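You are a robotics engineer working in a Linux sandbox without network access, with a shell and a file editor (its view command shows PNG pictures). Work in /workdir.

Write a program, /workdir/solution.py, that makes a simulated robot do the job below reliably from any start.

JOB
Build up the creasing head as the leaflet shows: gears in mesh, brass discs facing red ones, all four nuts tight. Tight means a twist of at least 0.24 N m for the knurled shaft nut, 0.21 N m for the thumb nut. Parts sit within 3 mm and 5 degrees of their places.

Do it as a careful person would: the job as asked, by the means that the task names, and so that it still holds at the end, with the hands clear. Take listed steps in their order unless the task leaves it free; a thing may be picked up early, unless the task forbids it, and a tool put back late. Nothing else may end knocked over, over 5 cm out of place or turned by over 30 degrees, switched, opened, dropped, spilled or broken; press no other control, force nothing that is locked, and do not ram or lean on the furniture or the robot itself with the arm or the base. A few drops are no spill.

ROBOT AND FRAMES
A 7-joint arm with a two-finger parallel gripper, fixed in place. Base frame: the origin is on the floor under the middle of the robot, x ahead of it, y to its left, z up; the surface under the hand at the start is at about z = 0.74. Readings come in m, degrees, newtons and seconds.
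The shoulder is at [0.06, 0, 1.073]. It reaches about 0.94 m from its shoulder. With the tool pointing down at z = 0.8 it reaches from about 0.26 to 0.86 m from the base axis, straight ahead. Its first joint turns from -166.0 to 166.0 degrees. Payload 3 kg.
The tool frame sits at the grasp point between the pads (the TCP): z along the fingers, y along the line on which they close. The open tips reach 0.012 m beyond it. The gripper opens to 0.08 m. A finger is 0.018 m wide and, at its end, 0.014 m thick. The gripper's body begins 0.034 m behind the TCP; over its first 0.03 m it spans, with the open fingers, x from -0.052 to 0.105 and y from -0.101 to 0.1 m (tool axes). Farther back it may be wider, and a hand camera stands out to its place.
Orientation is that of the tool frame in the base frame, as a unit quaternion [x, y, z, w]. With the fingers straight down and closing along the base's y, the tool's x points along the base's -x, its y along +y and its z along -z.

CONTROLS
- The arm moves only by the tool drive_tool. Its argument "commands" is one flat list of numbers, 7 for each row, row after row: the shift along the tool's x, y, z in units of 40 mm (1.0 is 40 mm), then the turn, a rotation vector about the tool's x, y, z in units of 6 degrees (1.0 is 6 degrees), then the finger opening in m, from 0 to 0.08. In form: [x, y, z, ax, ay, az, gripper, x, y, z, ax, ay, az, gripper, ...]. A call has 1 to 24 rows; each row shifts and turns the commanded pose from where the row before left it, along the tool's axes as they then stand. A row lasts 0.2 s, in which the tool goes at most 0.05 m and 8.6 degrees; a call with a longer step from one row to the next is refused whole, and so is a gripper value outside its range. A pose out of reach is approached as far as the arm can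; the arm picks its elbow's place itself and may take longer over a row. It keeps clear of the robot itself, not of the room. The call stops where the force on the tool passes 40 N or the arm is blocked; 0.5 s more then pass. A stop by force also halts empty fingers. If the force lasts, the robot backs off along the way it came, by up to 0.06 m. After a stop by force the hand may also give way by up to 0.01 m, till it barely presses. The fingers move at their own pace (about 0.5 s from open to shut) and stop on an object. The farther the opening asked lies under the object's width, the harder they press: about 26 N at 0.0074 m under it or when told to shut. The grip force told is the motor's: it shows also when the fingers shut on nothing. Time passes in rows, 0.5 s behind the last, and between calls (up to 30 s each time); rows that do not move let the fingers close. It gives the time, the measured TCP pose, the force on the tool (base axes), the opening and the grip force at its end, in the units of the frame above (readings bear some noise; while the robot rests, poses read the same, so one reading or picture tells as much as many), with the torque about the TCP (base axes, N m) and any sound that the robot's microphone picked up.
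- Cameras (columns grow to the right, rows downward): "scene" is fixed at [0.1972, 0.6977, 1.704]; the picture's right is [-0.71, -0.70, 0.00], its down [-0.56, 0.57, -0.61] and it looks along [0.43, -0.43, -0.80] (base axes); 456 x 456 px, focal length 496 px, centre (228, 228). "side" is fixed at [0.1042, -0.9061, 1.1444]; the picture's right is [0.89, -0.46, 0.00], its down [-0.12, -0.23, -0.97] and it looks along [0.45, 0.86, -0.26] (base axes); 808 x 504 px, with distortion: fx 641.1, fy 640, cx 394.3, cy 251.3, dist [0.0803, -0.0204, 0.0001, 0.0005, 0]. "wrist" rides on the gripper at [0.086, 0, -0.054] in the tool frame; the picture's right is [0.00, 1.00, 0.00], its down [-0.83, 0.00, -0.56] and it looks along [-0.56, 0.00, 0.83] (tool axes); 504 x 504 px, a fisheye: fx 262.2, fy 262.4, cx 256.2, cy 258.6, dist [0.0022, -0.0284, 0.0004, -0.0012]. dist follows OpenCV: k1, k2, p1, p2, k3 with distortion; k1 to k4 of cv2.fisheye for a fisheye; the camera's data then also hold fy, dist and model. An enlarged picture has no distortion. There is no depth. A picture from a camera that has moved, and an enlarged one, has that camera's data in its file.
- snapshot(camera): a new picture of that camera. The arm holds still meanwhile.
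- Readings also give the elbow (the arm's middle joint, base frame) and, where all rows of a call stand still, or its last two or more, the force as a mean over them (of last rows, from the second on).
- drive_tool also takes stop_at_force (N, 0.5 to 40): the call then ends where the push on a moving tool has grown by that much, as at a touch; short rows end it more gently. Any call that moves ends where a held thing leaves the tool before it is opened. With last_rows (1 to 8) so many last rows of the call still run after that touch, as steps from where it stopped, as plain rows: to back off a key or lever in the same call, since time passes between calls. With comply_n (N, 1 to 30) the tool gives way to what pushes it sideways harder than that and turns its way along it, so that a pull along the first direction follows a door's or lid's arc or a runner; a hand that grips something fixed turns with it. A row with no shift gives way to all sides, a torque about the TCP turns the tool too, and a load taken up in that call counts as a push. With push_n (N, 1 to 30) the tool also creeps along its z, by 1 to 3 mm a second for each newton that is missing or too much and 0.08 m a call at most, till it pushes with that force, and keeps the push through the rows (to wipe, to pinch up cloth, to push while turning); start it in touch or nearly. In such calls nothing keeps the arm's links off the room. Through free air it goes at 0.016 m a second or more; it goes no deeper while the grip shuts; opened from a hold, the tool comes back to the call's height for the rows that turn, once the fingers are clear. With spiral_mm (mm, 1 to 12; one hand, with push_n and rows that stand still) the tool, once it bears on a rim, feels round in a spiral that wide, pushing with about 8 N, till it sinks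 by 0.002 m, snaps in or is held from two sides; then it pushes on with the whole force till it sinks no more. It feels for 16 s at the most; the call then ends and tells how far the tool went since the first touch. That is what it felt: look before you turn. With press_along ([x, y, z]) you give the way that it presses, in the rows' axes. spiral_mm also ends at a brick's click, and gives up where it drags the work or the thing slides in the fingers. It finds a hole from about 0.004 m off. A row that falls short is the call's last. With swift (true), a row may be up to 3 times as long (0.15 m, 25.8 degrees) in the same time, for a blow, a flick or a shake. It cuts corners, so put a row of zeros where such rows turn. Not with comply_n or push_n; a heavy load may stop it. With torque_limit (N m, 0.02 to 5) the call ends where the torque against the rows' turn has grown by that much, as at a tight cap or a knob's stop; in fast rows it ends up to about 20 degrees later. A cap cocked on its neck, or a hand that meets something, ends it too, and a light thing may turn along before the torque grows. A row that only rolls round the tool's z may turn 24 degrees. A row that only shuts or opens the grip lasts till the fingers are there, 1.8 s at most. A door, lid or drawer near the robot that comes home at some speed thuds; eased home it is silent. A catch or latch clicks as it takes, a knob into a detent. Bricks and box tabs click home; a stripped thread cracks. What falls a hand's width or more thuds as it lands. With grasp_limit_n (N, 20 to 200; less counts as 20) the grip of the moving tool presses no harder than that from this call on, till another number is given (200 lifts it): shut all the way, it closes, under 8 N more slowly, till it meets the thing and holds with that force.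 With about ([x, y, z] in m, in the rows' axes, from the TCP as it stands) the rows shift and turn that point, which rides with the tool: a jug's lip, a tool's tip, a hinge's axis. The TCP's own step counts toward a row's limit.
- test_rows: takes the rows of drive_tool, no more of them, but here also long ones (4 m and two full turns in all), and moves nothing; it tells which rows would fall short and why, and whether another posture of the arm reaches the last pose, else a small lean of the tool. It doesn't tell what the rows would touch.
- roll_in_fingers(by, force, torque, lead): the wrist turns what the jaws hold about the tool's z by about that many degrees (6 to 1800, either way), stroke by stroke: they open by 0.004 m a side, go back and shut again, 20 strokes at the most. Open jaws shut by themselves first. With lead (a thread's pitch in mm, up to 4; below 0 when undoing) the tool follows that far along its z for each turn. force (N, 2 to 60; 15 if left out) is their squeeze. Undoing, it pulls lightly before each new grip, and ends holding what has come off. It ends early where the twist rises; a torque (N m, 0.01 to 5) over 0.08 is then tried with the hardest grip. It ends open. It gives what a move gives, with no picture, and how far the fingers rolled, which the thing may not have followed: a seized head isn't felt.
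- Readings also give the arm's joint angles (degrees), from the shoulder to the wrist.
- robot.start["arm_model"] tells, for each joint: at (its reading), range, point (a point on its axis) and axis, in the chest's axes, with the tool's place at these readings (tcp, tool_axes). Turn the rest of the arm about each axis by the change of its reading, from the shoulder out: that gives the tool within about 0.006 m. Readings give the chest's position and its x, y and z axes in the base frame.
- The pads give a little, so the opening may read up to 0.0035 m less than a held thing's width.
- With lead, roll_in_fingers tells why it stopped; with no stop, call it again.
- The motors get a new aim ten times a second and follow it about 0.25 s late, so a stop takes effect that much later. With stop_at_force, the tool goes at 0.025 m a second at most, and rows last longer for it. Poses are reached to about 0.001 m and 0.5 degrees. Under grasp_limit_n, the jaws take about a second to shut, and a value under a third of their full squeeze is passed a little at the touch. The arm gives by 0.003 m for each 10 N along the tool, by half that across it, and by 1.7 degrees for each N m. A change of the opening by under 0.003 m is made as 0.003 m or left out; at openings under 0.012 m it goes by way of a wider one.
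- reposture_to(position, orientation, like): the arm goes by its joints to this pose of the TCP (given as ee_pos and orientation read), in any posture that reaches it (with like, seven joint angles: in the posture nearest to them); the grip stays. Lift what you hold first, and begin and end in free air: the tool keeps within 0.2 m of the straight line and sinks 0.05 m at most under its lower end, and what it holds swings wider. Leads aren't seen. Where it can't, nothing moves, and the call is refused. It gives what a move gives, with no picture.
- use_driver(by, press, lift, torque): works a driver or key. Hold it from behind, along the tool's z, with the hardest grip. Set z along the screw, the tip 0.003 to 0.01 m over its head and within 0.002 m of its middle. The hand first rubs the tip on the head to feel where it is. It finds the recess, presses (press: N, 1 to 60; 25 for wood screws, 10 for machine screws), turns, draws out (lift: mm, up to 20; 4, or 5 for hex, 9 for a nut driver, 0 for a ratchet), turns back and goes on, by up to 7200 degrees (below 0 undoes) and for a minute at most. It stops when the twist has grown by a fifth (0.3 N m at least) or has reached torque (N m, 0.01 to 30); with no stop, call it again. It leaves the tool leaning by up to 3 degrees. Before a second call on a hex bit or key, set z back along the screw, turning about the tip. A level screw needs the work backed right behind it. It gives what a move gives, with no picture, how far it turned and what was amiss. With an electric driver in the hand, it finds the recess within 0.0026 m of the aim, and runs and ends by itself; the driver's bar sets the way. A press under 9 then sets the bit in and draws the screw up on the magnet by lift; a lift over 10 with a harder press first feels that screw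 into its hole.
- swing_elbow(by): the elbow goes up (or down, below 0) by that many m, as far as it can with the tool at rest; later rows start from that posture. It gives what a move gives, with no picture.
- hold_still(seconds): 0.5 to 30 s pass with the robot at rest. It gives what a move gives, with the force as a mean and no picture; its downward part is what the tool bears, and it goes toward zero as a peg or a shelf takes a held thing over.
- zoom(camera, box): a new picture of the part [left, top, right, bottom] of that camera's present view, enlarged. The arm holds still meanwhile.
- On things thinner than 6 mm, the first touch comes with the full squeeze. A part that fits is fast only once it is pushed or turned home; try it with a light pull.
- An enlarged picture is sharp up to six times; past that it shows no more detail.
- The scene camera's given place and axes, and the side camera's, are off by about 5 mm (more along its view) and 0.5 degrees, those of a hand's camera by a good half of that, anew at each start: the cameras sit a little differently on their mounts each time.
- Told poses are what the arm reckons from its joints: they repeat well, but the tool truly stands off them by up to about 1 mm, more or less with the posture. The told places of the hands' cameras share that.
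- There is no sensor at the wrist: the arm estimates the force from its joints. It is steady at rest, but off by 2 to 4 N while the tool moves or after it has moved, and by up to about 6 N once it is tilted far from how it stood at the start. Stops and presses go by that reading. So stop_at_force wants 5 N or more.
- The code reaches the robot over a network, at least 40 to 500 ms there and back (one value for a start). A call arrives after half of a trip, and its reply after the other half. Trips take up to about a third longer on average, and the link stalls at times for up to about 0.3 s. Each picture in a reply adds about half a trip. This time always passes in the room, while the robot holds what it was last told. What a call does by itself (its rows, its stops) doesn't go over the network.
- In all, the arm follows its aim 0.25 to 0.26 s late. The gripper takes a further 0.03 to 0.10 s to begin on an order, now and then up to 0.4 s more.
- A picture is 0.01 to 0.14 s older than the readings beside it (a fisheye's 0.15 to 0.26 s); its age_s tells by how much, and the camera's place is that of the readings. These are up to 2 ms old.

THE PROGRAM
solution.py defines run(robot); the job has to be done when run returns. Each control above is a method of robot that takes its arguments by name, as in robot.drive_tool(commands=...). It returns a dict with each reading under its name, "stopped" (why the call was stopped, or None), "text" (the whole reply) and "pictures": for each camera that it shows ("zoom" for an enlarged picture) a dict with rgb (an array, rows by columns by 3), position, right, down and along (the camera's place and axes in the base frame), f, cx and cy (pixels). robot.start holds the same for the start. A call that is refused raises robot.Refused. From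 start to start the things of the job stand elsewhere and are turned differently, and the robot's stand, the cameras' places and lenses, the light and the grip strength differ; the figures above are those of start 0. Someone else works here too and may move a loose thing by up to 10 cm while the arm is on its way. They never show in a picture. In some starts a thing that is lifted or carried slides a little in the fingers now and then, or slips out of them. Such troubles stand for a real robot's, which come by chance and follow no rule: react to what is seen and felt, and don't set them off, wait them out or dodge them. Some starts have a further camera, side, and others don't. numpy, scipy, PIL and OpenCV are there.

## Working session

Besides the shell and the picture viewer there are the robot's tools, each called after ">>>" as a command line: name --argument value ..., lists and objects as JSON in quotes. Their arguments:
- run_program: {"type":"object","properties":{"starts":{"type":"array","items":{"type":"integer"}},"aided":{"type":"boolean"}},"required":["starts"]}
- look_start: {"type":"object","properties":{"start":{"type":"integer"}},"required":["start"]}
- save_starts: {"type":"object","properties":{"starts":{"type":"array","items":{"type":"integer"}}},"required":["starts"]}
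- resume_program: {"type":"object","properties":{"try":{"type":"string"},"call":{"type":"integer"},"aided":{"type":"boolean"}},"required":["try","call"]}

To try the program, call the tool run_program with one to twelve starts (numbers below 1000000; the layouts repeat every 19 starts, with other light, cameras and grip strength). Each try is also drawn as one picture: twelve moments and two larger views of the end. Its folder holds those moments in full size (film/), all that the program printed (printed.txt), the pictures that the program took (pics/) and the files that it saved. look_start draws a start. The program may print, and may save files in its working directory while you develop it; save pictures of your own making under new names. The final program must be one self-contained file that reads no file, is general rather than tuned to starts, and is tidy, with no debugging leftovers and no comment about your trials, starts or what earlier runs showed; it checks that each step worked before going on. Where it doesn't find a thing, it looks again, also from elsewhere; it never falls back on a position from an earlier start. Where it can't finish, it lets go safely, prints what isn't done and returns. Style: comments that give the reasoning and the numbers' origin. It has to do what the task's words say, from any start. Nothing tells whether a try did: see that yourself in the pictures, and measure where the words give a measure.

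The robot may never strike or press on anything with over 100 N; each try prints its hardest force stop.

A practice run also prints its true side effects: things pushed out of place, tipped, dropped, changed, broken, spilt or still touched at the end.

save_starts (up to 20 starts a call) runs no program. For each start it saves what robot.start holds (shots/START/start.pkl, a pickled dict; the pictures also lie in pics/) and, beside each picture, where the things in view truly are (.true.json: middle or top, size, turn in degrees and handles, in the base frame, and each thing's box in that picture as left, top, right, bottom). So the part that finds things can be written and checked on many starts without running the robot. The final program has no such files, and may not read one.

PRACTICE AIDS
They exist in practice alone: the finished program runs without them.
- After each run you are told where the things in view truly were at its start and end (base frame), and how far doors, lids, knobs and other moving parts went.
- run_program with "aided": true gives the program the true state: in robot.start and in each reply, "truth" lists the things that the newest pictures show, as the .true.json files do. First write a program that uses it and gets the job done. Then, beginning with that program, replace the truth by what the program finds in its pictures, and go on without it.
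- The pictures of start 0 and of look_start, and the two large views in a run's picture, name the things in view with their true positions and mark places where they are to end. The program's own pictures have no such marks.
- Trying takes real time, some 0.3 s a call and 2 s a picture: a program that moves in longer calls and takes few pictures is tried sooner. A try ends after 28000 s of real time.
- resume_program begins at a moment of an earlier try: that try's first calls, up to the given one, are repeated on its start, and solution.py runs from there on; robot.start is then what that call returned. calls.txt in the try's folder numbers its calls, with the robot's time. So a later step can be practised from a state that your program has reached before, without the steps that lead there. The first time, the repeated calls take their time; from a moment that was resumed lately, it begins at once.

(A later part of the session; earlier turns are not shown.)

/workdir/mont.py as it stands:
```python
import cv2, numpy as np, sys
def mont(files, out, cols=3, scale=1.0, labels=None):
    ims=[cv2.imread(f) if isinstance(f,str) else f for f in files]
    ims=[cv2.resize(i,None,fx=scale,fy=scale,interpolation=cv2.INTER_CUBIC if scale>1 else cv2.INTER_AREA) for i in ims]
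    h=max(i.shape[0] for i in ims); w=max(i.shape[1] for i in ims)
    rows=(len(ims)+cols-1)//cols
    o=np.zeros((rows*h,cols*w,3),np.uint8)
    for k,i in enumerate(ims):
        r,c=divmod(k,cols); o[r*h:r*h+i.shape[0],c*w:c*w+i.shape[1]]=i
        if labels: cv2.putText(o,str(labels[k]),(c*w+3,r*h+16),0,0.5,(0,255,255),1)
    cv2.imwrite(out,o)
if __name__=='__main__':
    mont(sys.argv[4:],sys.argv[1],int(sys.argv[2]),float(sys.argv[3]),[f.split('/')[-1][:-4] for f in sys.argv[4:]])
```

>>> run_program --starts '[6,7,8,9,10,11,12,13,14,15,16,17]'

```text
start 6: the program ran to its end; ended at 22 s after 16 calls; force stops 0; side effects: none; picture: runs/006_start6/film.png
truly, at the start (base frame, m): drive gear middle [0.503, -0.004, 0.746], turned 13.0 degrees; short blue spacer middle [0.474, -0.124, 0.746], turned -159.0 degrees; brass creasing disc middle [0.673, 0.223, 0.747], turned 17.0 degrees; long yellow spacer middle [0.459, -0.335, 0.754], turned -140.0 degrees; brass creasing disc middle [0.641, 0.494, 0.747], turned 45.0 degrees; medium green spacer middle [0.857, -0.104, 0.75], turned 138.0 degrees; brass creasing disc middle [0.618, 0.35, 0.747], turned 84.0 degrees; drive gear middle [0.559, 0.184, 0.746], turned -102.0 degrees; short blue spacer middle [0.797, -0.1, 0.746], turned 118.0 degrees; red grooved disc middle [0.801, -0.028, 0.747], turned 91.0 degrees; long yellow spacer middle [0.815, 0.426, 0.754], turned -178.0 degrees; red grooved disc middle [0.705, -0.27, 0.747], turned 88.0 degrees; medium green spacer middle [0.777, 0.144, 0.75], turned -136.0 degrees; red grooved disc middle [0.594, -0.409, 0.747], turned -154.0 degrees; bridge bar middle [0.604, 0.024, 0.746], turned -81.0 degrees; knurled shaft nut middle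 [0.647, -0.175, 0.747], turned -38.0 degrees
truly, at the end (base frame, m): drive gear middle [0.503, -0.004, 0.746], turned 13.0 degrees; short blue spacer middle [0.474, -0.124, 0.746], turned -159.0 degrees; brass creasing disc middle [0.673, 0.223, 0.747], turned 17.0 degrees; long yellow spacer middle [0.459, -0.335, 0.754], turned -140.0 degrees; brass creasing disc middle [0.641, 0.494, 0.747], turned 45.0 degrees; medium green spacer middle [0.857, -0.104, 0.75], turned 138.0 degrees; brass creasing disc middle [0.618, 0.35, 0.747], turned 84.0 degrees; drive gear middle [0.559, 0.184, 0.746], turned -102.0 degrees; short blue spacer middle [0.797, -0.1, 0.746], turned 118.0 degrees; red grooved disc middle [0.801, -0.028, 0.747], turned 91.0 degrees; long yellow spacer middle [0.815, 0.426, 0.754], turned -178.0 degrees; red grooved disc middle [0.705, -0.27, 0.747], turned 88.0 degrees; medium green spacer middle [0.777, 0.144, 0.75], turned -136.0 degrees; red grooved disc middle [0.594, -0.409, 0.747], turned -154.0 degrees; bridge bar middle [0.604, 0.024, 0.746], turned -81.0 degrees; knurled shaft nut middle [0.647, -0.175, 0.747], turned -38.0 degrees
[ 0.71214117 -0.0025289   0.        ] -0.3866447721844231

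start 7: the program ran to its end; ended at 24 s after 16 calls; force stops 0; side effects: none; picture: runs/006_start7/film.png
truly, at the start (base frame, m): drive gear middle [0.519, 0.346, 0.746], turned -38.0 degrees; short blue spacer middle [0.704, -0.284, 0.746], turned 88.0 degrees; brass creasing disc middle [0.746, 0.251, 0.747], turned 36.0 degrees; long yellow spacer middle [0.768, 0.185, 0.754], turned 2.0 degrees; brass creasing disc middle [0.551, 0.465, 0.747], turned -136.0 degrees; medium green spacer middle [0.425, -0.178, 0.75], turned -126.0 degrees; brass creasing disc middle [0.573, 0.197, 0.747], turned -35.0 degrees; drive gear middle [0.73, 0.541, 0.746], turned 158.0 degrees; short blue spacer middle [0.696, -0.127, 0.746], turned -81.0 degrees; red grooved disc middle [0.547, -0.145, 0.747], turned 59.0 degrees; long yellow spacer middle [0.745, 0.34, 0.754], turned 93.0 degrees; red grooved disc middle [0.571, -0.228, 0.747], turned 41.0 degrees; medium green spacer middle [0.679, 0.282, 0.75], turned -113.0 degrees; red grooved disc middle [0.815, -0.206, 0.747], turned -71.0 degrees; bridge bar middle [0.489, -0.03, 0.746], turned -29.0 degrees; knurled shaft nut middle [0.749, -0.124, 0.747], turned 82.0 degrees
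truly, at the end (base frame, m): drive gear middle [0.519, 0.346, 0.746], turned -38.0 degrees; short blue spacer middle [0.704, -0.284, 0.746], turned 88.0 degrees; brass creasing disc middle [0.746, 0.251, 0.747], turned 36.0 degrees; long yellow spacer middle [0.768, 0.185, 0.754], turned 2.0 degrees; brass creasing disc middle [0.551, 0.465, 0.747], turned -136.0 degrees; medium green spacer middle [0.425, -0.178, 0.75], turned -126.0 degrees; brass creasing disc middle [0.573, 0.197, 0.747], turned -35.0 degrees; drive gear middle [0.73, 0.541, 0.746], turned 158.0 degrees; short blue spacer middle [0.696, -0.127, 0.746], turned -81.0 degrees; red grooved disc middle [0.547, -0.145, 0.747], turned 59.0 degrees; long yellow spacer middle [0.745, 0.34, 0.754], turned 93.0 degrees; red grooved disc middle [0.571, -0.228, 0.747], turned 41.0 degrees; medium green spacer middle [0.679, 0.282, 0.75], turned -113.0 degrees; red grooved disc middle [0.815, -0.206, 0.747], turned -71.0 degrees; bridge bar middle [0.489, -0.03, 0.746], turned -29.0 degrees; knurled shaft nut middle [0.749, -0.124, 0.747], turned 82.0 degrees
[0.66217616 0.05323214 0.        ] -0.4169787322901831

start 8: the program ran to its end; ended at 23 s after 16 calls; force stops 0; side effects: none; picture: runs/006_start8/film.png
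truly, at the start (base frame, m): drive gear middle [0.824, 0.152, 0.746], turned -37.0 degrees; short blue spacer middle [0.55, -0.235, 0.746], turned -11.0 degrees; brass creasing disc middle [0.623, 0.472, 0.747], turned -93.0 degrees; long yellow spacer middle [0.675, -0.238, 0.754], turned 111.0 degrees; brass creasing disc middle [0.357, 0.31, 0.747], turned 102.0 degrees; medium green spacer middle [0.586, 0.128, 0.75], turned 134.0 degrees; brass creasing disc middle [0.41, 0.544, 0.747], turned 121.0 degrees; drive gear middle [0.571, 0.374, 0.746], turned -138.0 degrees; short blue spacer middle [0.916, -0.012, 0.746], turned 88.0 degrees; red grooved disc middle [0.556, -0.344, 0.747], turned 150.0 degrees; long yellow spacer middle [0.772, 0.275, 0.754], turned 168.0 degrees; red grooved disc middle [0.475, -0.218, 0.747], turned 34.0 degrees; medium green spacer middle [0.746, 0.519, 0.75], turned 140.0 degrees; red grooved disc middle [0.704, -0.107, 0.747], turned 30.0 degrees; bridge bar middle [0.49, 0.041, 0.746], turned 83.0 degrees; knurled shaft nut middle [0.631, -0.07, 0.747], turned 79.0 degrees
truly, at the end (base frame, m): drive gear middle [0.824, 0.152, 0.746], turned -37.0 degrees; short blue spacer middle [0.55, -0.235, 0.746], turned -11.0 degrees; brass creasing disc middle [0.623, 0.472, 0.747], turned -93.0 degrees; long yellow spacer middle [0.675, -0.238, 0.754], turned 111.0 degrees; brass creasing disc middle [0.357, 0.31, 0.747], turned 102.0 degrees; medium green spacer middle [0.586, 0.128, 0.75], turned 134.0 degrees; brass creasing disc middle [0.41, 0.544, 0.747], turned 121.0 degrees; drive gear middle [0.571, 0.374, 0.746], turned -138.0 degrees; short blue spacer middle [0.916, -0.012, 0.746], turned 88.0 degrees; red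 grooved disc middle [0.556, -0.344, 0.747], turned 150.0 degrees; long yellow spacer middle [0.772, 0.275, 0.754], turned 168.0 degrees; red grooved disc middle [0.475, -0.218, 0.747], turned 34.0 degrees; medium green spacer middle [0.746, 0.519, 0.75], turned 140.0 degrees; red grooved disc middle [0.704, -0.107, 0.747], turned 30.0 degrees; bridge bar middle [0.49, 0.041, 0.746], turned 83.0 degrees; knurled shaft nut middle [0.631, -0.07, 0.747], turned 79.0 degrees
[0.65978502 0.15400232 0.        ] -0.5262492926754996

start 9: the program ran to its end; ended at 23 s after 16 calls; force stops 0; side effects: none; picture: runs/006_start9/film.png
truly, at the start (base frame, m): drive gear middle [0.39, 0.315, 0.746], turned 41.0 degrees; short blue spacer middle [0.549, -0.097, 0.746], turned 70.0 degrees; brass creasing disc middle [0.773, 0.472, 0.747], turned 150.0 degrees; long yellow spacer middle [0.591, 0.018, 0.754], turned 153.0 degrees; brass creasing disc middle [0.662, 0.419, 0.747], turned -57.0 degrees; medium green spacer middle [0.655, -0.09, 0.75], turned 147.0 degrees; brass creasing disc middle [0.57, 0.524, 0.747], turned -175.0 degrees; drive gear middle [0.814, 0.238, 0.746], turned -47.0 degrees; short blue spacer middle [0.861, -0.225, 0.746], turned -74.0 degrees; red grooved disc middle [0.663, -0.342, 0.747], turned -143.0 degrees; long yellow spacer middle [0.519, 0.322, 0.754], turned -109.0 degrees; red grooved disc middle [0.534, -0.21, 0.747], turned 87.0 degrees; medium green spacer middle [0.788, 0.15, 0.75], turned -21.0 degrees; red grooved disc middle [0.759, -0.089, 0.747], turned -116.0 degrees; bridge bar middle [0.509, 0.097, 0.746], turned -172.0 degrees; knurled shaft nut middle [0.854, -0.052, 0.747], turned -114.0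 degrees
truly, at the end (base frame, m): drive gear middle [0.39, 0.315, 0.746], turned 41.0 degrees; short blue spacer middle [0.549, -0.097, 0.746], turned 70.0 degrees; brass creasing disc middle [0.773, 0.472, 0.747], turned 150.0 degrees; long yellow spacer middle [0.591, 0.018, 0.754], turned 153.0 degrees; brass creasing disc middle [0.662, 0.419, 0.747], turned -57.0 degrees; medium green spacer middle [0.655, -0.09, 0.75], turned 147.0 degrees; brass creasing disc middle [0.57, 0.524, 0.747], turned -175.0 degrees; drive gear middle [0.814, 0.238, 0.746], turned -47.0 degrees; short blue spacer middle [0.861, -0.225, 0.746], turned -74.0 degrees; red grooved disc middle [0.663, -0.342, 0.747], turned -143.0 degrees; long yellow spacer middle [0.519, 0.322, 0.754], turned -109.0 degrees; red grooved disc middle [0.534, -0.21, 0.747], turned 87.0 degrees; medium green spacer middle [0.788, 0.15, 0.75], turned -21.0 degrees; red grooved disc middle [0.759, -0.089, 0.747], turned -116.0 degrees; bridge bar middle [0.509, 0.097, 0.746], turned -172.0 degrees; knurled shaft nut middle [0.854, -0.052, 0.747], turned -114.0 degrees
[0.70543458 0.09992147 0.        ] -0.399769756840649

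start 10: the program ran to its end; ended at 28 s after 16 calls; force stops 0; side effects: none; picture: runs/006_start10/film.png
truly, at the start (base frame, m): drive gear middle [0.713, 0.367, 0.746], turned 153.0 degrees; short blue spacer middle [0.561, -0.289, 0.746], turned 105.0 degrees; brass creasing disc middle [0.637, 0.088, 0.747], turned -82.0 degrees; long yellow spacer middle [0.722, -0.251, 0.754], turned -134.0 degrees; brass creasing disc middle [0.431, 0.166, 0.747], turned -43.0 degrees; medium green spacer middle [0.573, -0.346, 0.75], turned -14.0 degrees; brass creasing disc middle [0.822, 0.102, 0.747], turned -145.0 degrees; drive gear middle [0.6, -0.113, 0.746], turned 64.0 degrees; short blue spacer middle [0.746, -0.512, 0.746], turned -76.0 degrees; red grooved disc middle [0.657, -0.394, 0.747], turned -111.0 degrees; long yellow spacer middle [0.747, 0.144, 0.754], turned 64.0 degrees; red grooved disc middle [0.854, -0.162, 0.747], turned 67.0 degrees; medium green spacer middle [0.842, 0.361, 0.75], turned 10.0 degrees; red grooved disc middle [0.64, -0.25, 0.747], turned -18.0 degrees; bridge bar middle [0.498, -0.133, 0.746], turned 84.0 degrees; knurled shaft nut middle [0.82, -0.25, 0.747], turned -94.0 degrees
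truly, at the end (base frame, m): drive gear middle [0.713, 0.367, 0.746], turned 153.0 degrees; short blue spacer middle [0.561, -0.289, 0.746], turned 105.0 degrees; brass creasing disc middle [0.637, 0.088, 0.747], turned -82.0 degrees; long yellow spacer middle [0.722, -0.251, 0.754], turned -134.0 degrees; brass creasing disc middle [0.431, 0.166, 0.747], turned -43.0 degrees; medium green spacer middle [0.573, -0.346, 0.75], turned -14.0 degrees; brass creasing disc middle [0.822, 0.102, 0.747], turned -145.0 degrees; drive gear middle [0.6, -0.113, 0.746], turned 64.0 degrees; short blue spacer middle [0.746, -0.512, 0.746], turned -76.0 degrees; red grooved disc middle [0.657, -0.394, 0.747], turned -111.0 degrees; long yellow spacer middle [0.747, 0.144, 0.754], turned 64.0 degrees; red grooved disc middle [0.854, -0.162, 0.747], turned 67.0 degrees; medium green spacer middle [0.842, 0.361, 0.75], turned 10.0 degrees; red grooved disc middle [0.64, -0.25, 0.747], turned -18.0 degrees; bridge bar middle [0.498, -0.133, 0.746], turned 84.0 degrees; knurled shaft nut middle [0.82, -0.25, 0.747], turned -94.0 degrees
[ 0.71024051 -0.10204397  0.        ] -0.5599550036189882

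start 11: the program ran to its end; ended at 26 s after 16 calls; force stops 0; side effects: none; picture: runs/006_start11/film.png
truly, at the start (base frame, m): drive gear middle [0.539, 0.107, 0.746], turned 174.0 degrees; short blue spacer middle [0.766, -0.5, 0.746], turned -10.0 degrees; brass creasing disc middle [0.777, 0.399, 0.747], turned 28.0 degrees; long yellow spacer middle [0.652, -0.205, 0.754], turned 126.0 degrees; brass creasing disc middle [0.755, 0.268, 0.747], turned -87.0 degrees; medium green spacer middle [0.577, -0.354, 0.75], turned 87.0 degrees; brass creasing disc middle [0.621, 0.381, 0.747], turned -152.0 degrees; drive gear middle [0.423, -0.019, 0.746], turned -121.0 degrees; short blue spacer middle [0.69, -0.456, 0.746], turned -31.0 degrees; red grooved disc middle [0.783, -0.015, 0.747], turned -127.0 degrees; long yellow spacer middle [0.584, -0.001, 0.754], turned 151.0 degrees; red grooved disc middle [0.767, -0.121, 0.747], turned -18.0 degrees; medium green spacer middle [0.785, 0.122, 0.75], turned 145.0 degrees; red grooved disc middle [0.421, -0.392, 0.747], turned 165.0 degrees; bridge bar middle [0.517, -0.156, 0.746], turned 94.0 degrees; knurled shaft nut middle [0.444, -0.223, 0.747], turned 147.0 degrees
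truly, at the end (base frame, m): drive gear middle [0.539, 0.107, 0.746], turned 174.0 degrees; short blue spacer middle [0.766, -0.5, 0.746], turned -10.0 degrees; brass creasing disc middle [0.777, 0.399, 0.747], turned 28.0 degrees; long yellow spacer middle [0.652, -0.205, 0.754], turned 126.0 degrees; brass creasing disc middle [0.755, 0.268, 0.747], turned -87.0 degrees; medium green spacer middle [0.577, -0.354, 0.75], turned 87.0 degrees; brass creasing disc middle [0.621, 0.381, 0.747], turned -152.0 degrees; drive gear middle [0.423, -0.019, 0.746], turned -121.0 degrees; short blue spacer middle [0.69, -0.456, 0.746], turned -31.0 degrees; red grooved disc middle [0.783, -0.015, 0.747], turned -127.0 degrees; long yellow spacer middle [0.584, -0.001, 0.754], turned 151.0 degrees; red grooved disc middle [0.767, -0.121, 0.747], turned -18.0 degrees; medium green spacer middle [0.785, 0.122, 0.75], turned 145.0 degrees; red grooved disc middle [0.421, -0.392, 0.747], turned 165.0 degrees; bridge bar middle [0.517, -0.156, 0.746], turned 94.0 degrees; knurled shaft nut middle [0.444, -0.223, 0.747], turned 147.0 degrees
[ 0.66187948 -0.05473297  0.        ] -0.019412376844833802

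start 12: the program ran to its end; ended at 28 s after 16 calls; force stops 0; side effects: none; picture: runs/006_start12/film.png
truly, at the start (base frame, m): drive gear middle [0.76, 0.364, 0.746], turned -88.0 degrees; short blue spacer middle [0.568, -0.082, 0.746], turned -54.0 degrees; brass creasing disc middle [0.387, 0.539, 0.747], turned 119.0 degrees; long yellow spacer middle [0.891, 0.014, 0.754], turned 132.0 degrees; brass creasing disc middle [0.507, 0.489, 0.747], turned -107.0 degrees; medium green spacer middle [0.684, -0.01, 0.75], turned -76.0 degrees; brass creasing disc middle [0.568, 0.243, 0.747], turned -111.0 degrees; drive gear middle [0.77, 0.237, 0.746], turned 67.0 degrees; short blue spacer middle [0.776, -0.003, 0.746], turned -168.0 degrees; red grooved disc middle [0.366, -0.142, 0.747], turned -62.0 degrees; long yellow spacer middle [0.781, 0.136, 0.754], turned 47.0 degrees; red grooved disc middle [0.685, -0.131, 0.747], turned -141.0 degrees; medium green spacer middle [0.509, 0.354, 0.75], turned -73.0 degrees; red grooved disc middle [0.816, -0.189, 0.747], turned 2.0 degrees; bridge bar middle [0.495, 0.073, 0.746], turned 43.0 degrees; knurled shaft nut middle [0.595, -0.32, 0.747], turned -139.0 degrees
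truly, at the end (base frame, m): drive gear middle [0.76, 0.364, 0.746], turned -88.0 degrees; short blue spacer middle [0.568, -0.082, 0.746], turned -54.0 degrees; brass creasing disc middle [0.387, 0.539, 0.747], turned 119.0 degrees; long yellow spacer middle [0.891, 0.014, 0.754], turned 132.0 degrees; brass creasing disc middle [0.507, 0.489, 0.747], turned -107.0 degrees; medium green spacer middle [0.684, -0.01, 0.75], turned -76.0 degrees; brass creasing disc middle [0.568, 0.243, 0.747], turned -111.0 degrees; drive gear middle [0.77, 0.237, 0.746], turned 67.0 degrees; short blue spacer middle [0.776, -0.003, 0.746], turned -168.0 degrees; red grooved disc middle [0.366, -0.142, 0.747], turned -62.0 degrees; long yellow spacer middle [0.781, 0.136, 0.754], turned 47.0 degrees; red grooved disc middle [0.685, -0.131, 0.747], turned -141.0 degrees; medium green spacer middle [0.509, 0.354, 0.75], turned -73.0 degrees; red grooved disc middle [0.816, -0.189, 0.747], turned 2.0 degrees; bridge bar middle [0.495, 0.073, 0.746], turned 43.0 degrees; knurled shaft nut middle [0.595, -0.32, 0.747], turned -139.0 degrees
[0.65681171 0.15252063 0.        ] 0.45232082607724144

start 13: the program ran to its end; ended at 25 s after 16 calls; force stops 0; side effects: none; picture: runs/006_start13/film.png
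truly, at the start (base frame, m): drive gear middle [0.415, 0.547, 0.746], turned -10.0 degrees; short blue spacer middle [0.488, -0.074, 0.746], turned -151.0 degrees; brass creasing disc middle [0.43, 0.078, 0.747], turned 150.0 degrees; long yellow spacer middle [0.892, 0.087, 0.754], turned -156.0 degrees; brass creasing disc middle [0.57, 0.467, 0.747], turned 79.0 degrees; medium green spacer middle [0.36, -0.189, 0.75], turned 13.0 degrees; brass creasing disc middle [0.528, 0.372, 0.747], turned 55.0 degrees; drive gear middle [0.715, 0.336, 0.746], turned -77.0 degrees; short blue spacer middle [0.777, 0.11, 0.746], turned 173.0 degrees; red grooved disc middle [0.801, 0.027, 0.747], turned 88.0 degrees; long yellow spacer middle [0.621, 0.321, 0.754], turned 148.0 degrees; red grooved disc middle [0.632, -0.05, 0.747], turned 117.0 degrees; medium green spacer middle [0.789, 0.468, 0.75], turned -2.0 degrees; red grooved disc middle [0.816, -0.116, 0.747], turned -178.0 degrees; bridge bar middle [0.544, 0.102, 0.746], turned -86.0 degrees; knurled shaft nut middle [0.712, -0.013, 0.747], turned -140.0 degrees
truly, at the end (base frame, m): drive gear middle [0.415, 0.547, 0.746], turned -10.0 degrees; short blue spacer middle [0.488, -0.074, 0.746], turned -151.0 degrees; brass creasing disc middle [0.43, 0.078, 0.747], turned 150.0 degrees; long yellow spacer middle [0.892, 0.087, 0.754], turned -156.0 degrees; brass creasing disc middle [0.57, 0.467, 0.747], turned 79.0 degrees; medium green spacer middle [0.36, -0.189, 0.75], turned 13.0 degrees; brass creasing disc middle [0.528, 0.372, 0.747], turned 55.0 degrees; drive gear middle [0.715, 0.336, 0.746], turned -77.0 degrees; short blue spacer middle [0.777, 0.11, 0.746], turned 173.0 degrees; red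 grooved disc middle [0.801, 0.027, 0.747], turned 88.0 degrees; long yellow spacer middle [0.621, 0.321, 0.754], turned 148.0 degrees; red grooved disc middle [0.632, -0.05, 0.747], turned 117.0 degrees; medium green spacer middle [0.789, 0.468, 0.75], turned -2.0 degrees; red grooved disc middle [0.816, -0.116, 0.747], turned -178.0 degrees; bridge bar middle [0.544, 0.102, 0.746], turned -86.0 degrees; knurled shaft nut middle [0.712, -0.013, 0.747], turned -140.0 degrees
[0.6610092  0.15438951 0.        ] 0.0873612761970532

start 14: the program ran to its end; ended at 26 s after 16 calls; force stops 0; side effects: none; picture: runs/006_start14/film.png
truly, at the start (base frame, m): drive gear middle [0.585, 0.331, 0.746], turned 103.0 degrees; short blue spacer middle [0.428, -0.017, 0.746], turned -178.0 degrees; brass creasing disc middle [0.751, 0.093, 0.747], turned -128.0 degrees; long yellow spacer middle [0.9, -0.163, 0.754], turned 28.0 degrees; brass creasing disc middle [0.752, 0.386, 0.747], turned 116.0 degrees; medium green spacer middle [0.586, -0.194, 0.75], turned 49.0 degrees; brass creasing disc middle [0.608, 0.486, 0.747], turned -155.0 degrees; drive gear middle [0.44, 0.436, 0.746], turned -172.0 degrees; short blue spacer middle [0.53, -0.271, 0.746], turned 63.0 degrees; red grooved disc middle [0.755, -0.254, 0.747], turned 179.0 degrees; long yellow spacer middle [0.774, 0.482, 0.754], turned 80.0 degrees; red grooved disc middle [0.387, 0.119, 0.747], turned -115.0 degrees; medium green spacer middle [0.663, 0.351, 0.75], turned -100.0 degrees; red grooved disc middle [0.427, -0.102, 0.747], turned 71.0 degrees; bridge bar middle [0.419, 0.314, 0.746], turned 13.0 degrees; knurled shaft nut middle [0.549, 0.094, 0.747], turned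 -94.0 degrees
truly, at the end (base frame, m): drive gear middle [0.585, 0.331, 0.746], turned 103.0 degrees; short blue spacer middle [0.428, -0.017, 0.746], turned -178.0 degrees; brass creasing disc middle [0.751, 0.093, 0.747], turned -128.0 degrees; long yellow spacer middle [0.9, -0.163, 0.754], turned 28.0 degrees; brass creasing disc middle [0.752, 0.386, 0.747], turned 116.0 degrees; medium green spacer middle [0.586, -0.194, 0.75], turned 49.0 degrees; brass creasing disc middle [0.608, 0.486, 0.747], turned -155.0 degrees; drive gear middle [0.44, 0.436, 0.746], turned -172.0 degrees; short blue spacer middle [0.53, -0.271, 0.746], turned 63.0 degrees; red grooved disc middle [0.755, -0.254, 0.747], turned 179.0 degrees; long yellow spacer middle [0.774, 0.482, 0.754], turned 80.0 degrees; red grooved disc middle [0.387, 0.119, 0.747], turned -115.0 degrees; medium green spacer middle [0.663, 0.351, 0.75], turned -100.0 degrees; red grooved disc middle [0.427, -0.102, 0.747], turned 71.0 degrees; bridge bar middle [0.419, 0.314, 0.746], turned 13.0 degrees; knurled shaft nut middle [0.549, 0.094, 0.747], turned -94.0 degrees
[0.66143614 0.14685341 0.        ] -1.0319004549230264

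start 15: the program ran to its end; ended at 23 s after 16 calls; force stops 0; side effects: none; picture: runs/006_start15/film.png
truly, at the start (base frame, m): drive gear middle [0.672, 0.377, 0.746], turned 104.0 degrees; short blue spacer middle [0.55, -0.161, 0.746], turned -67.0 degrees; brass creasing disc middle [0.669, 0.219, 0.747], turned 115.0 degrees; long yellow spacer middle [0.652, -0.176, 0.754], turned 13.0 degrees; brass creasing disc middle [0.577, 0.357, 0.747], turned -157.0 degrees; medium green spacer middle [0.786, -0.175, 0.75], turned 141.0 degrees; brass creasing disc middle [0.612, 0.461, 0.747], turned -88.0 degrees; drive gear middle [0.368, 0.222, 0.746], turned -124.0 degrees; short blue spacer middle [0.737, 0.125, 0.746], turned -164.0 degrees; red grooved disc middle [0.743, 0.06, 0.747], turned 99.0 degrees; long yellow spacer middle [0.446, -0.047, 0.754], turned -44.0 degrees; red grooved disc middle [0.808, -0.085, 0.747], turned 28.0 degrees; medium green spacer middle [0.77, 0.456, 0.75], turned -23.0 degrees; red grooved disc middle [0.415, -0.172, 0.747], turned 73.0 degrees; bridge bar middle [0.545, 0.089, 0.746], turned -85.0 degrees; knurled shaft nut middle [0.77, -0.261, 0.747], turned 53.0 degrees
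truly, at the end (base frame, m): drive gear middle [0.672, 0.377, 0.746], turned 104.0 degrees; short blue spacer middle [0.55, -0.161, 0.746], turned -67.0 degrees; brass creasing disc middle [0.669, 0.219, 0.747], turned 115.0 degrees; long yellow spacer middle [0.652, -0.176, 0.754], turned 13.0 degrees; brass creasing disc middle [0.577, 0.357, 0.747], turned -157.0 degrees; medium green spacer middle [0.786, -0.175, 0.75], turned 141.0 degrees; brass creasing disc middle [0.612, 0.461, 0.747], turned -88.0 degrees; drive gear middle [0.368, 0.222, 0.746], turned -124.0 degrees; short blue spacer middle [0.737, 0.125, 0.746], turned -164.0 degrees; red grooved disc middle [0.743, 0.06, 0.747], turned 99.0 degrees; long yellow spacer middle [0.446, -0.047, 0.754], turned -44.0 degrees; red grooved disc middle [0.808, -0.085, 0.747], turned 28.0 degrees; medium green spacer middle [0.77, 0.456, 0.75], turned -23.0 degrees; red grooved disc middle [0.415, -0.172, 0.747], turned 73.0 degrees; bridge bar middle [0.545, 0.089, 0.746], turned -85.0 degrees; knurled shaft nut middle [0.77, -0.261, 0.747], turned 53.0 degrees
[0.65503841 0.04973142 0.        ] 0.08815858591786999

start 16: the program ran to its end; ended at 22 s after 16 calls; force stops 0; side effects: none; picture: runs/006_start16/film.png
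truly, at the start (base frame, m): drive gear middle [0.55, 0.502, 0.746], turned -93.0 degrees; short blue spacer middle [0.449, -0.132, 0.746], turned 130.0 degrees; brass creasing disc middle [0.524, 0.305, 0.747], turned -93.0 degrees; long yellow spacer middle [0.54, -0.016, 0.754], turned 103.0 degrees; brass creasing disc middle [0.739, 0.187, 0.747], turned -6.0 degrees; medium green spacer middle [0.515, -0.29, 0.75], turned 57.0 degrees; brass creasing disc middle [0.417, 0.46, 0.747], turned 58.0 degrees; drive gear middle [0.665, 0.321, 0.746], turned -50.0 degrees; short blue spacer middle [0.681, -0.14, 0.746], turned 5.0 degrees; red grooved disc middle [0.628, -0.218, 0.747], turned 174.0 degrees; long yellow spacer middle [0.732, 0.062, 0.754], turned -17.0 degrees; red grooved disc middle [0.696, -0.064, 0.747], turned 50.0 degrees; medium green spacer middle [0.719, 0.411, 0.75], turned -8.0 degrees; red grooved disc middle [0.559, -0.084, 0.747], turned 26.0 degrees; bridge bar middle [0.437, 0.096, 0.746], turned 167.0 degrees; knurled shaft nut middle [0.757, -0.216, 0.747], turned -21.0 degrees
truly, at the end (base frame, m): drive gear middle [0.55, 0.502, 0.746], turned -93.0 degrees; short blue spacer middle [0.449, -0.132, 0.746], turned 130.0 degrees; brass creasing disc middle [0.524, 0.305, 0.747], turned -93.0 degrees; long yellow spacer middle [0.54, -0.016, 0.754], turned 103.0 degrees; brass creasing disc middle [0.739, 0.187, 0.747], turned -6.0 degrees; medium green spacer middle [0.515, -0.29, 0.75], turned 57.0 degrees; brass creasing disc middle [0.417, 0.46, 0.747], turned 58.0 degrees; drive gear middle [0.665, 0.321, 0.746], turned -50.0 degrees; short blue spacer middle [0.681, -0.14, 0.746], turned 5.0 degrees; red grooved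 disc middle [0.628, -0.218, 0.747], turned 174.0 degrees; long yellow spacer middle [0.732, 0.062, 0.754], turned -17.0 degrees; red grooved disc middle [0.696, -0.064, 0.747], turned 50.0 degrees; medium green spacer middle [0.719, 0.411, 0.75], turned -8.0 degrees; red grooved disc middle [0.559, -0.084, 0.747], turned 26.0 degrees; bridge bar middle [0.437, 0.096, 0.746], turned 167.0 degrees; knurled shaft nut middle [0.757, -0.216, 0.747], turned -21.0 degrees
[0.65941418 0.14769733 0.        ] -0.6458137042513322

start 17: the program ran to its end; ended at 23 s after 16 calls; force stops 0; side effects: none; picture: runs/006_start17/film.png
truly, at the start (base frame, m): drive gear middle [0.628, 0.231, 0.746], turned 79.0 degrees; short blue spacer middle [0.79, -0.388, 0.746], turned -149.0 degrees; brass creasing disc middle [0.478, 0.046, 0.747], turned 53.0 degrees; long yellow spacer middle [0.595, -0.32, 0.754], turned 15.0 degrees; brass creasing disc middle [0.538, 0.3, 0.747], turned 35.0 degrees; medium green spacer middle [0.893, -0.225, 0.75], turned 119.0 degrees; brass creasing disc middle [0.576, 0.1, 0.747], turned 136.0 degrees; drive gear middle [0.67, 0.107, 0.746], turned -82.0 degrees; short blue spacer middle [0.494, -0.232, 0.746], turned 90.0 degrees; red grooved disc middle [0.722, -0.505, 0.747], turned 86.0 degrees; long yellow spacer middle [0.743, 0.22, 0.754], turned 159.0 degrees; red grooved disc middle [0.638, -0.461, 0.747], turned 138.0 degrees; medium green spacer middle [0.629, 0.296, 0.75], turned -166.0 degrees; red grooved disc middle [0.705, -0.292, 0.747], turned -133.0 degrees; bridge bar middle [0.572, -0.075, 0.746], turned 85.0 degrees; knurled shaft nut middle [0.645, -0.378, 0.747], turned 174.0 degrees
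truly, at the end (base frame, m): drive gear middle [0.628, 0.231, 0.746], turned 79.0 degrees; short blue spacer middle [0.79, -0.388, 0.746], turned -149.0 degrees; brass creasing disc middle [0.478, 0.046, 0.747], turned 53.0 degrees; long yellow spacer middle [0.595, -0.32, 0.754], turned 15.0 degrees; brass creasing disc middle [0.538, 0.3, 0.747], turned 35.0 degrees; medium green spacer middle [0.893, -0.225, 0.75], turned 119.0 degrees; brass creasing disc middle [0.576, 0.1, 0.747], turned 136.0 degrees; drive gear middle [0.67, 0.107, 0.746], turned -82.0 degrees; short blue spacer middle [0.494, -0.232, 0.746], turned 90.0 degrees; red grooved disc middle [0.722, -0.505, 0.747], turned 86.0 degrees; long yellow spacer middle [0.743, 0.22, 0.754], turned 159.0 degrees; red grooved disc middle [0.638, -0.461, 0.747], turned 138.0 degrees; medium green spacer middle [0.629, 0.296, 0.75], turned -166.0 degrees; red grooved disc middle [0.705, -0.292, 0.747], turned -133.0 degrees; bridge bar middle [0.572, -0.075, 0.746], turned 85.0 degrees; knurled shaft nut middle [0.645, -0.378, 0.747], turned 174.0 degrees
[ 0.6703567  -0.13882426  0.        ] 0.5173293227861394
```

>>> run_program --starts '[18]'

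```text
start 18: the program ran to its end; ended at 22 s after 16 calls; force stops 0; side effects: none; picture: runs/007_start18/film.png
truly, at the start (base frame, m): drive gear middle [0.326, -0.273, 0.746], turned 130.0 degrees; short blue spacer middle [0.095, -0.81, 0.746], turned 128.0 degrees; brass creasing disc middle [0.429, -0.455, 0.747], turned -6.0 degrees; long yellow spacer middle [0.501, -0.639, 0.754], turned 40.0 degrees; brass creasing disc middle [0.816, -0.339, 0.747], turned -111.0 degrees; medium green spacer middle [0.168, -0.495, 0.75], turned 37.0 degrees; brass creasing disc middle [0.61, -0.428, 0.747], turned 47.0 degrees; drive gear middle [0.604, -0.273, 0.746], turned 84.0 degrees; short blue spacer middle [0.543, -0.587, 0.746], turned 85.0 degrees; red grooved disc middle [0.273, -0.676, 0.747], turned -90.0 degrees; long yellow spacer middle [0.565, -0.341, 0.754], turned 135.0 degrees; red grooved disc middle [0.159, -0.75, 0.747], turned -82.0 degrees; medium green spacer middle [0.578, -0.498, 0.75], turned -15.0 degrees; red grooved disc middle [0.079, -0.578, 0.747], turned -99.0 degrees; bridge bar middle [0.231, -0.468, 0.746], turned -48.0 degrees; knurled shaft nut middle [0.504, -0.711, 0.747], turned 63.0 degrees
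truly, at the end (base frame, m): drive gear middle [0.326, -0.273, 0.746], turned 130.0 degrees; short blue spacer middle [0.095, -0.81, 0.746], turned 128.0 degrees; brass creasing disc middle [0.429, -0.455, 0.747], turned -6.0 degrees; long yellow spacer middle [0.501, -0.639, 0.754], turned 40.0 degrees; brass creasing disc middle [0.816, -0.339, 0.747], turned -111.0 degrees; medium green spacer middle [0.168, -0.495, 0.75], turned 37.0 degrees; brass creasing disc middle [0.61, -0.428, 0.747], turned 47.0 degrees; drive gear middle [0.604, -0.273, 0.746], turned 84.0 degrees; short blue spacer middle [0.543, -0.587, 0.746], turned 85.0 degrees; red grooved disc middle [0.273, -0.676, 0.747], turned -90.0 degrees; long yellow spacer middle [0.565, -0.341, 0.754], turned 135.0 degrees; red grooved disc middle [0.159, -0.75, 0.747], turned -82.0 degrees; medium green spacer middle [0.578, -0.498, 0.75], turned -15.0 degrees; red grooved disc middle [0.079, -0.578, 0.747], turned -99.0 degrees; bridge bar middle [0.231, -0.468, 0.746], turned -48.0 degrees; knurled shaft nut middle [0.504, -0.711, 0.747], turned 63.0 degrees
[ 0.42961715 -0.57496569  0.        ] -45.302956439756976
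```

```bash
cd /workdir; mkdir -p surv; for d in runs/00[567]_*; do n=${d##*start}; ln -sfn ../$d surv/$n; done; python3 mont.py v/a.png 3 1.2 surv/4/pics/0{02,04,06,08,10,11,13,15,16}*.png
```

```text
[ WARN:0@0.036] global loadsave.cpp:275 findDecoder imread_('surv/4/pics/006*.png'): can't open/read file: check file path/integrity
[ WARN:0@0.036] global loadsave.cpp:275 findDecoder imread_('surv/4/pics/008*.png'): can't open/read file: check file path/integrity
[ WARN:0@0.036] global loadsave.cpp:275 findDecoder imread_('surv/4/pics/010*.png'): can't open/read file: check file path/integrity
[ WARN:0@0.036] global loadsave.cpp:275 findDecoder imread_('surv/4/pics/011*.png'): can't open/read file: check file path/integrity
[ WARN:0@0.056] global loadsave.cpp:275 findDecoder imread_('surv/4/pics/016*.png'): can't open/read file: check file path/integrity
Traceback (most recent call last):
  File "/workdir/mont.py", line 13, in <module>
    mont(sys.argv[4:],sys.argv[1],int(sys.argv[2]),float(sys.argv[3]),[f.split('/')[-1][:-4] for f in sys.argv[4:]])
    ~~~~^^^^^^^^^^^^^^^^^^^^^^^^^^^^^^^^^^^^^^^^^^^^^^^^^^^^^^^^^^^^^^^^^^^^^^^^^^^^^^^^^^^^^^^^^^^^^^^^^^^^^^^^^^^^
  File "/workdir/mont.py", line 4, in mont
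    ims=[cv2.resize(i,None,fx=scale,fy=scale,interpolation=cv2.INTER_CUBIC if scale>1 else cv2.INTER_AREA) for i in ims]
         ~~~~~~~~~~^^^^^^^^^^^^^^^^^^^^^^^^^^^^^^^^^^^^^^^^^^^^^^^^^^^^^^^^^^^^^^^^^^^^^^^^^^^^^^^^^^^^^^^
cv2.error: OpenCV(4.12.0) /io/opencv/modules/imgproc/src/resize.cpp:4208: error: (-215:Assertion failed) !ssize.empty() in function 'resize'
```

View /workdir/v/a.png

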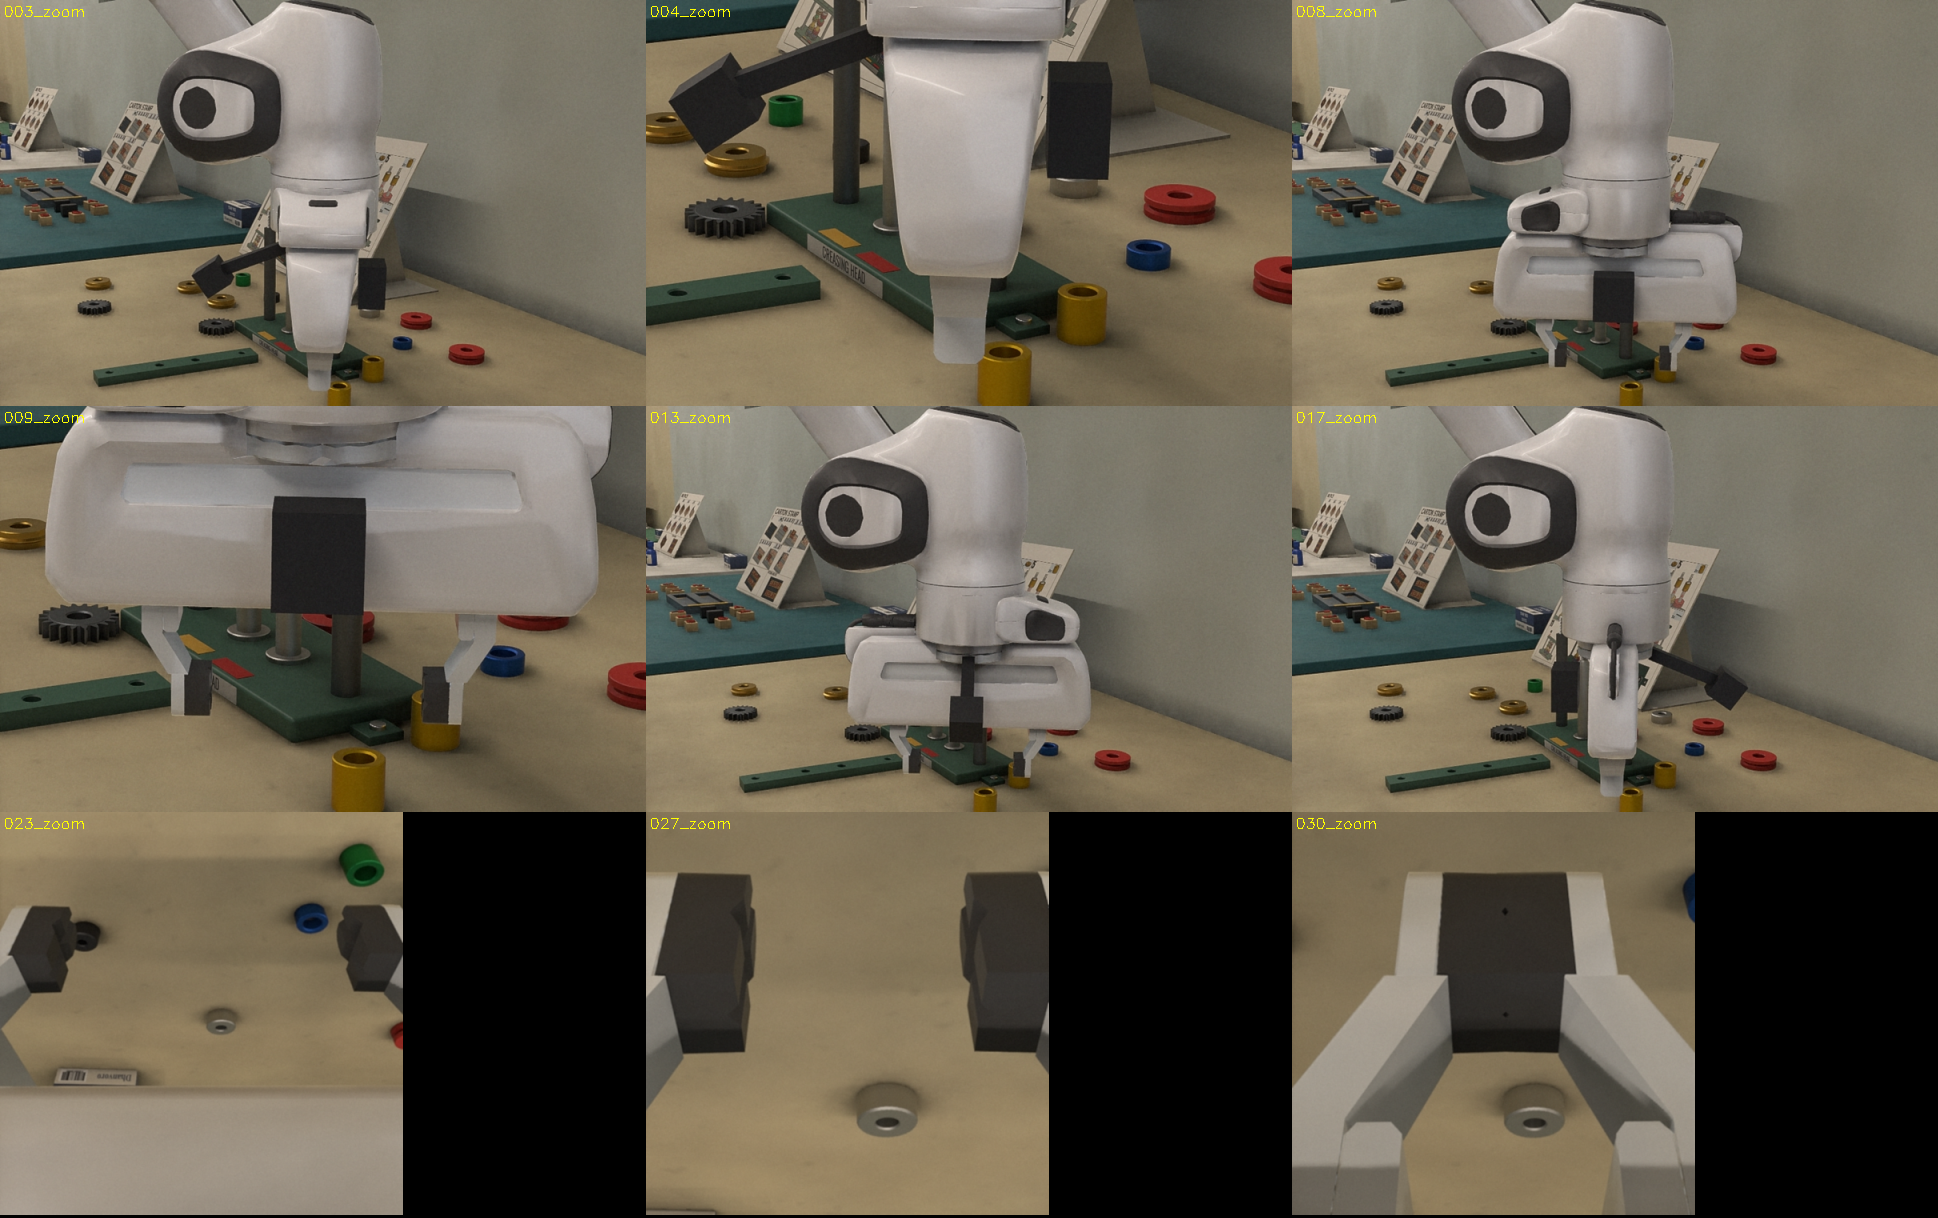

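```bash
cd /workdir; ls surv/4/pics/*.png | tr '\n' ' '; python3 mont.py v/a.png 3 1.0 $(ls surv/4/pics/*.png | grep -v 000_)
```

```text
surv/4/pics/000_scene.png surv/4/pics/000_side.png surv/4/pics/000_wrist.png surv/4/pics/002_wrist.png surv/4/pics/004_wrist.png surv/4/pics/007_wrist.png surv/4/pics/009_wrist.png surv/4/pics/012_wrist.png surv/4/pics/013_zoom.png surv/4/pics/015_wrist.png surv/4/pics/018_wrist.png surv/4/pics/019_zoom.png 
```

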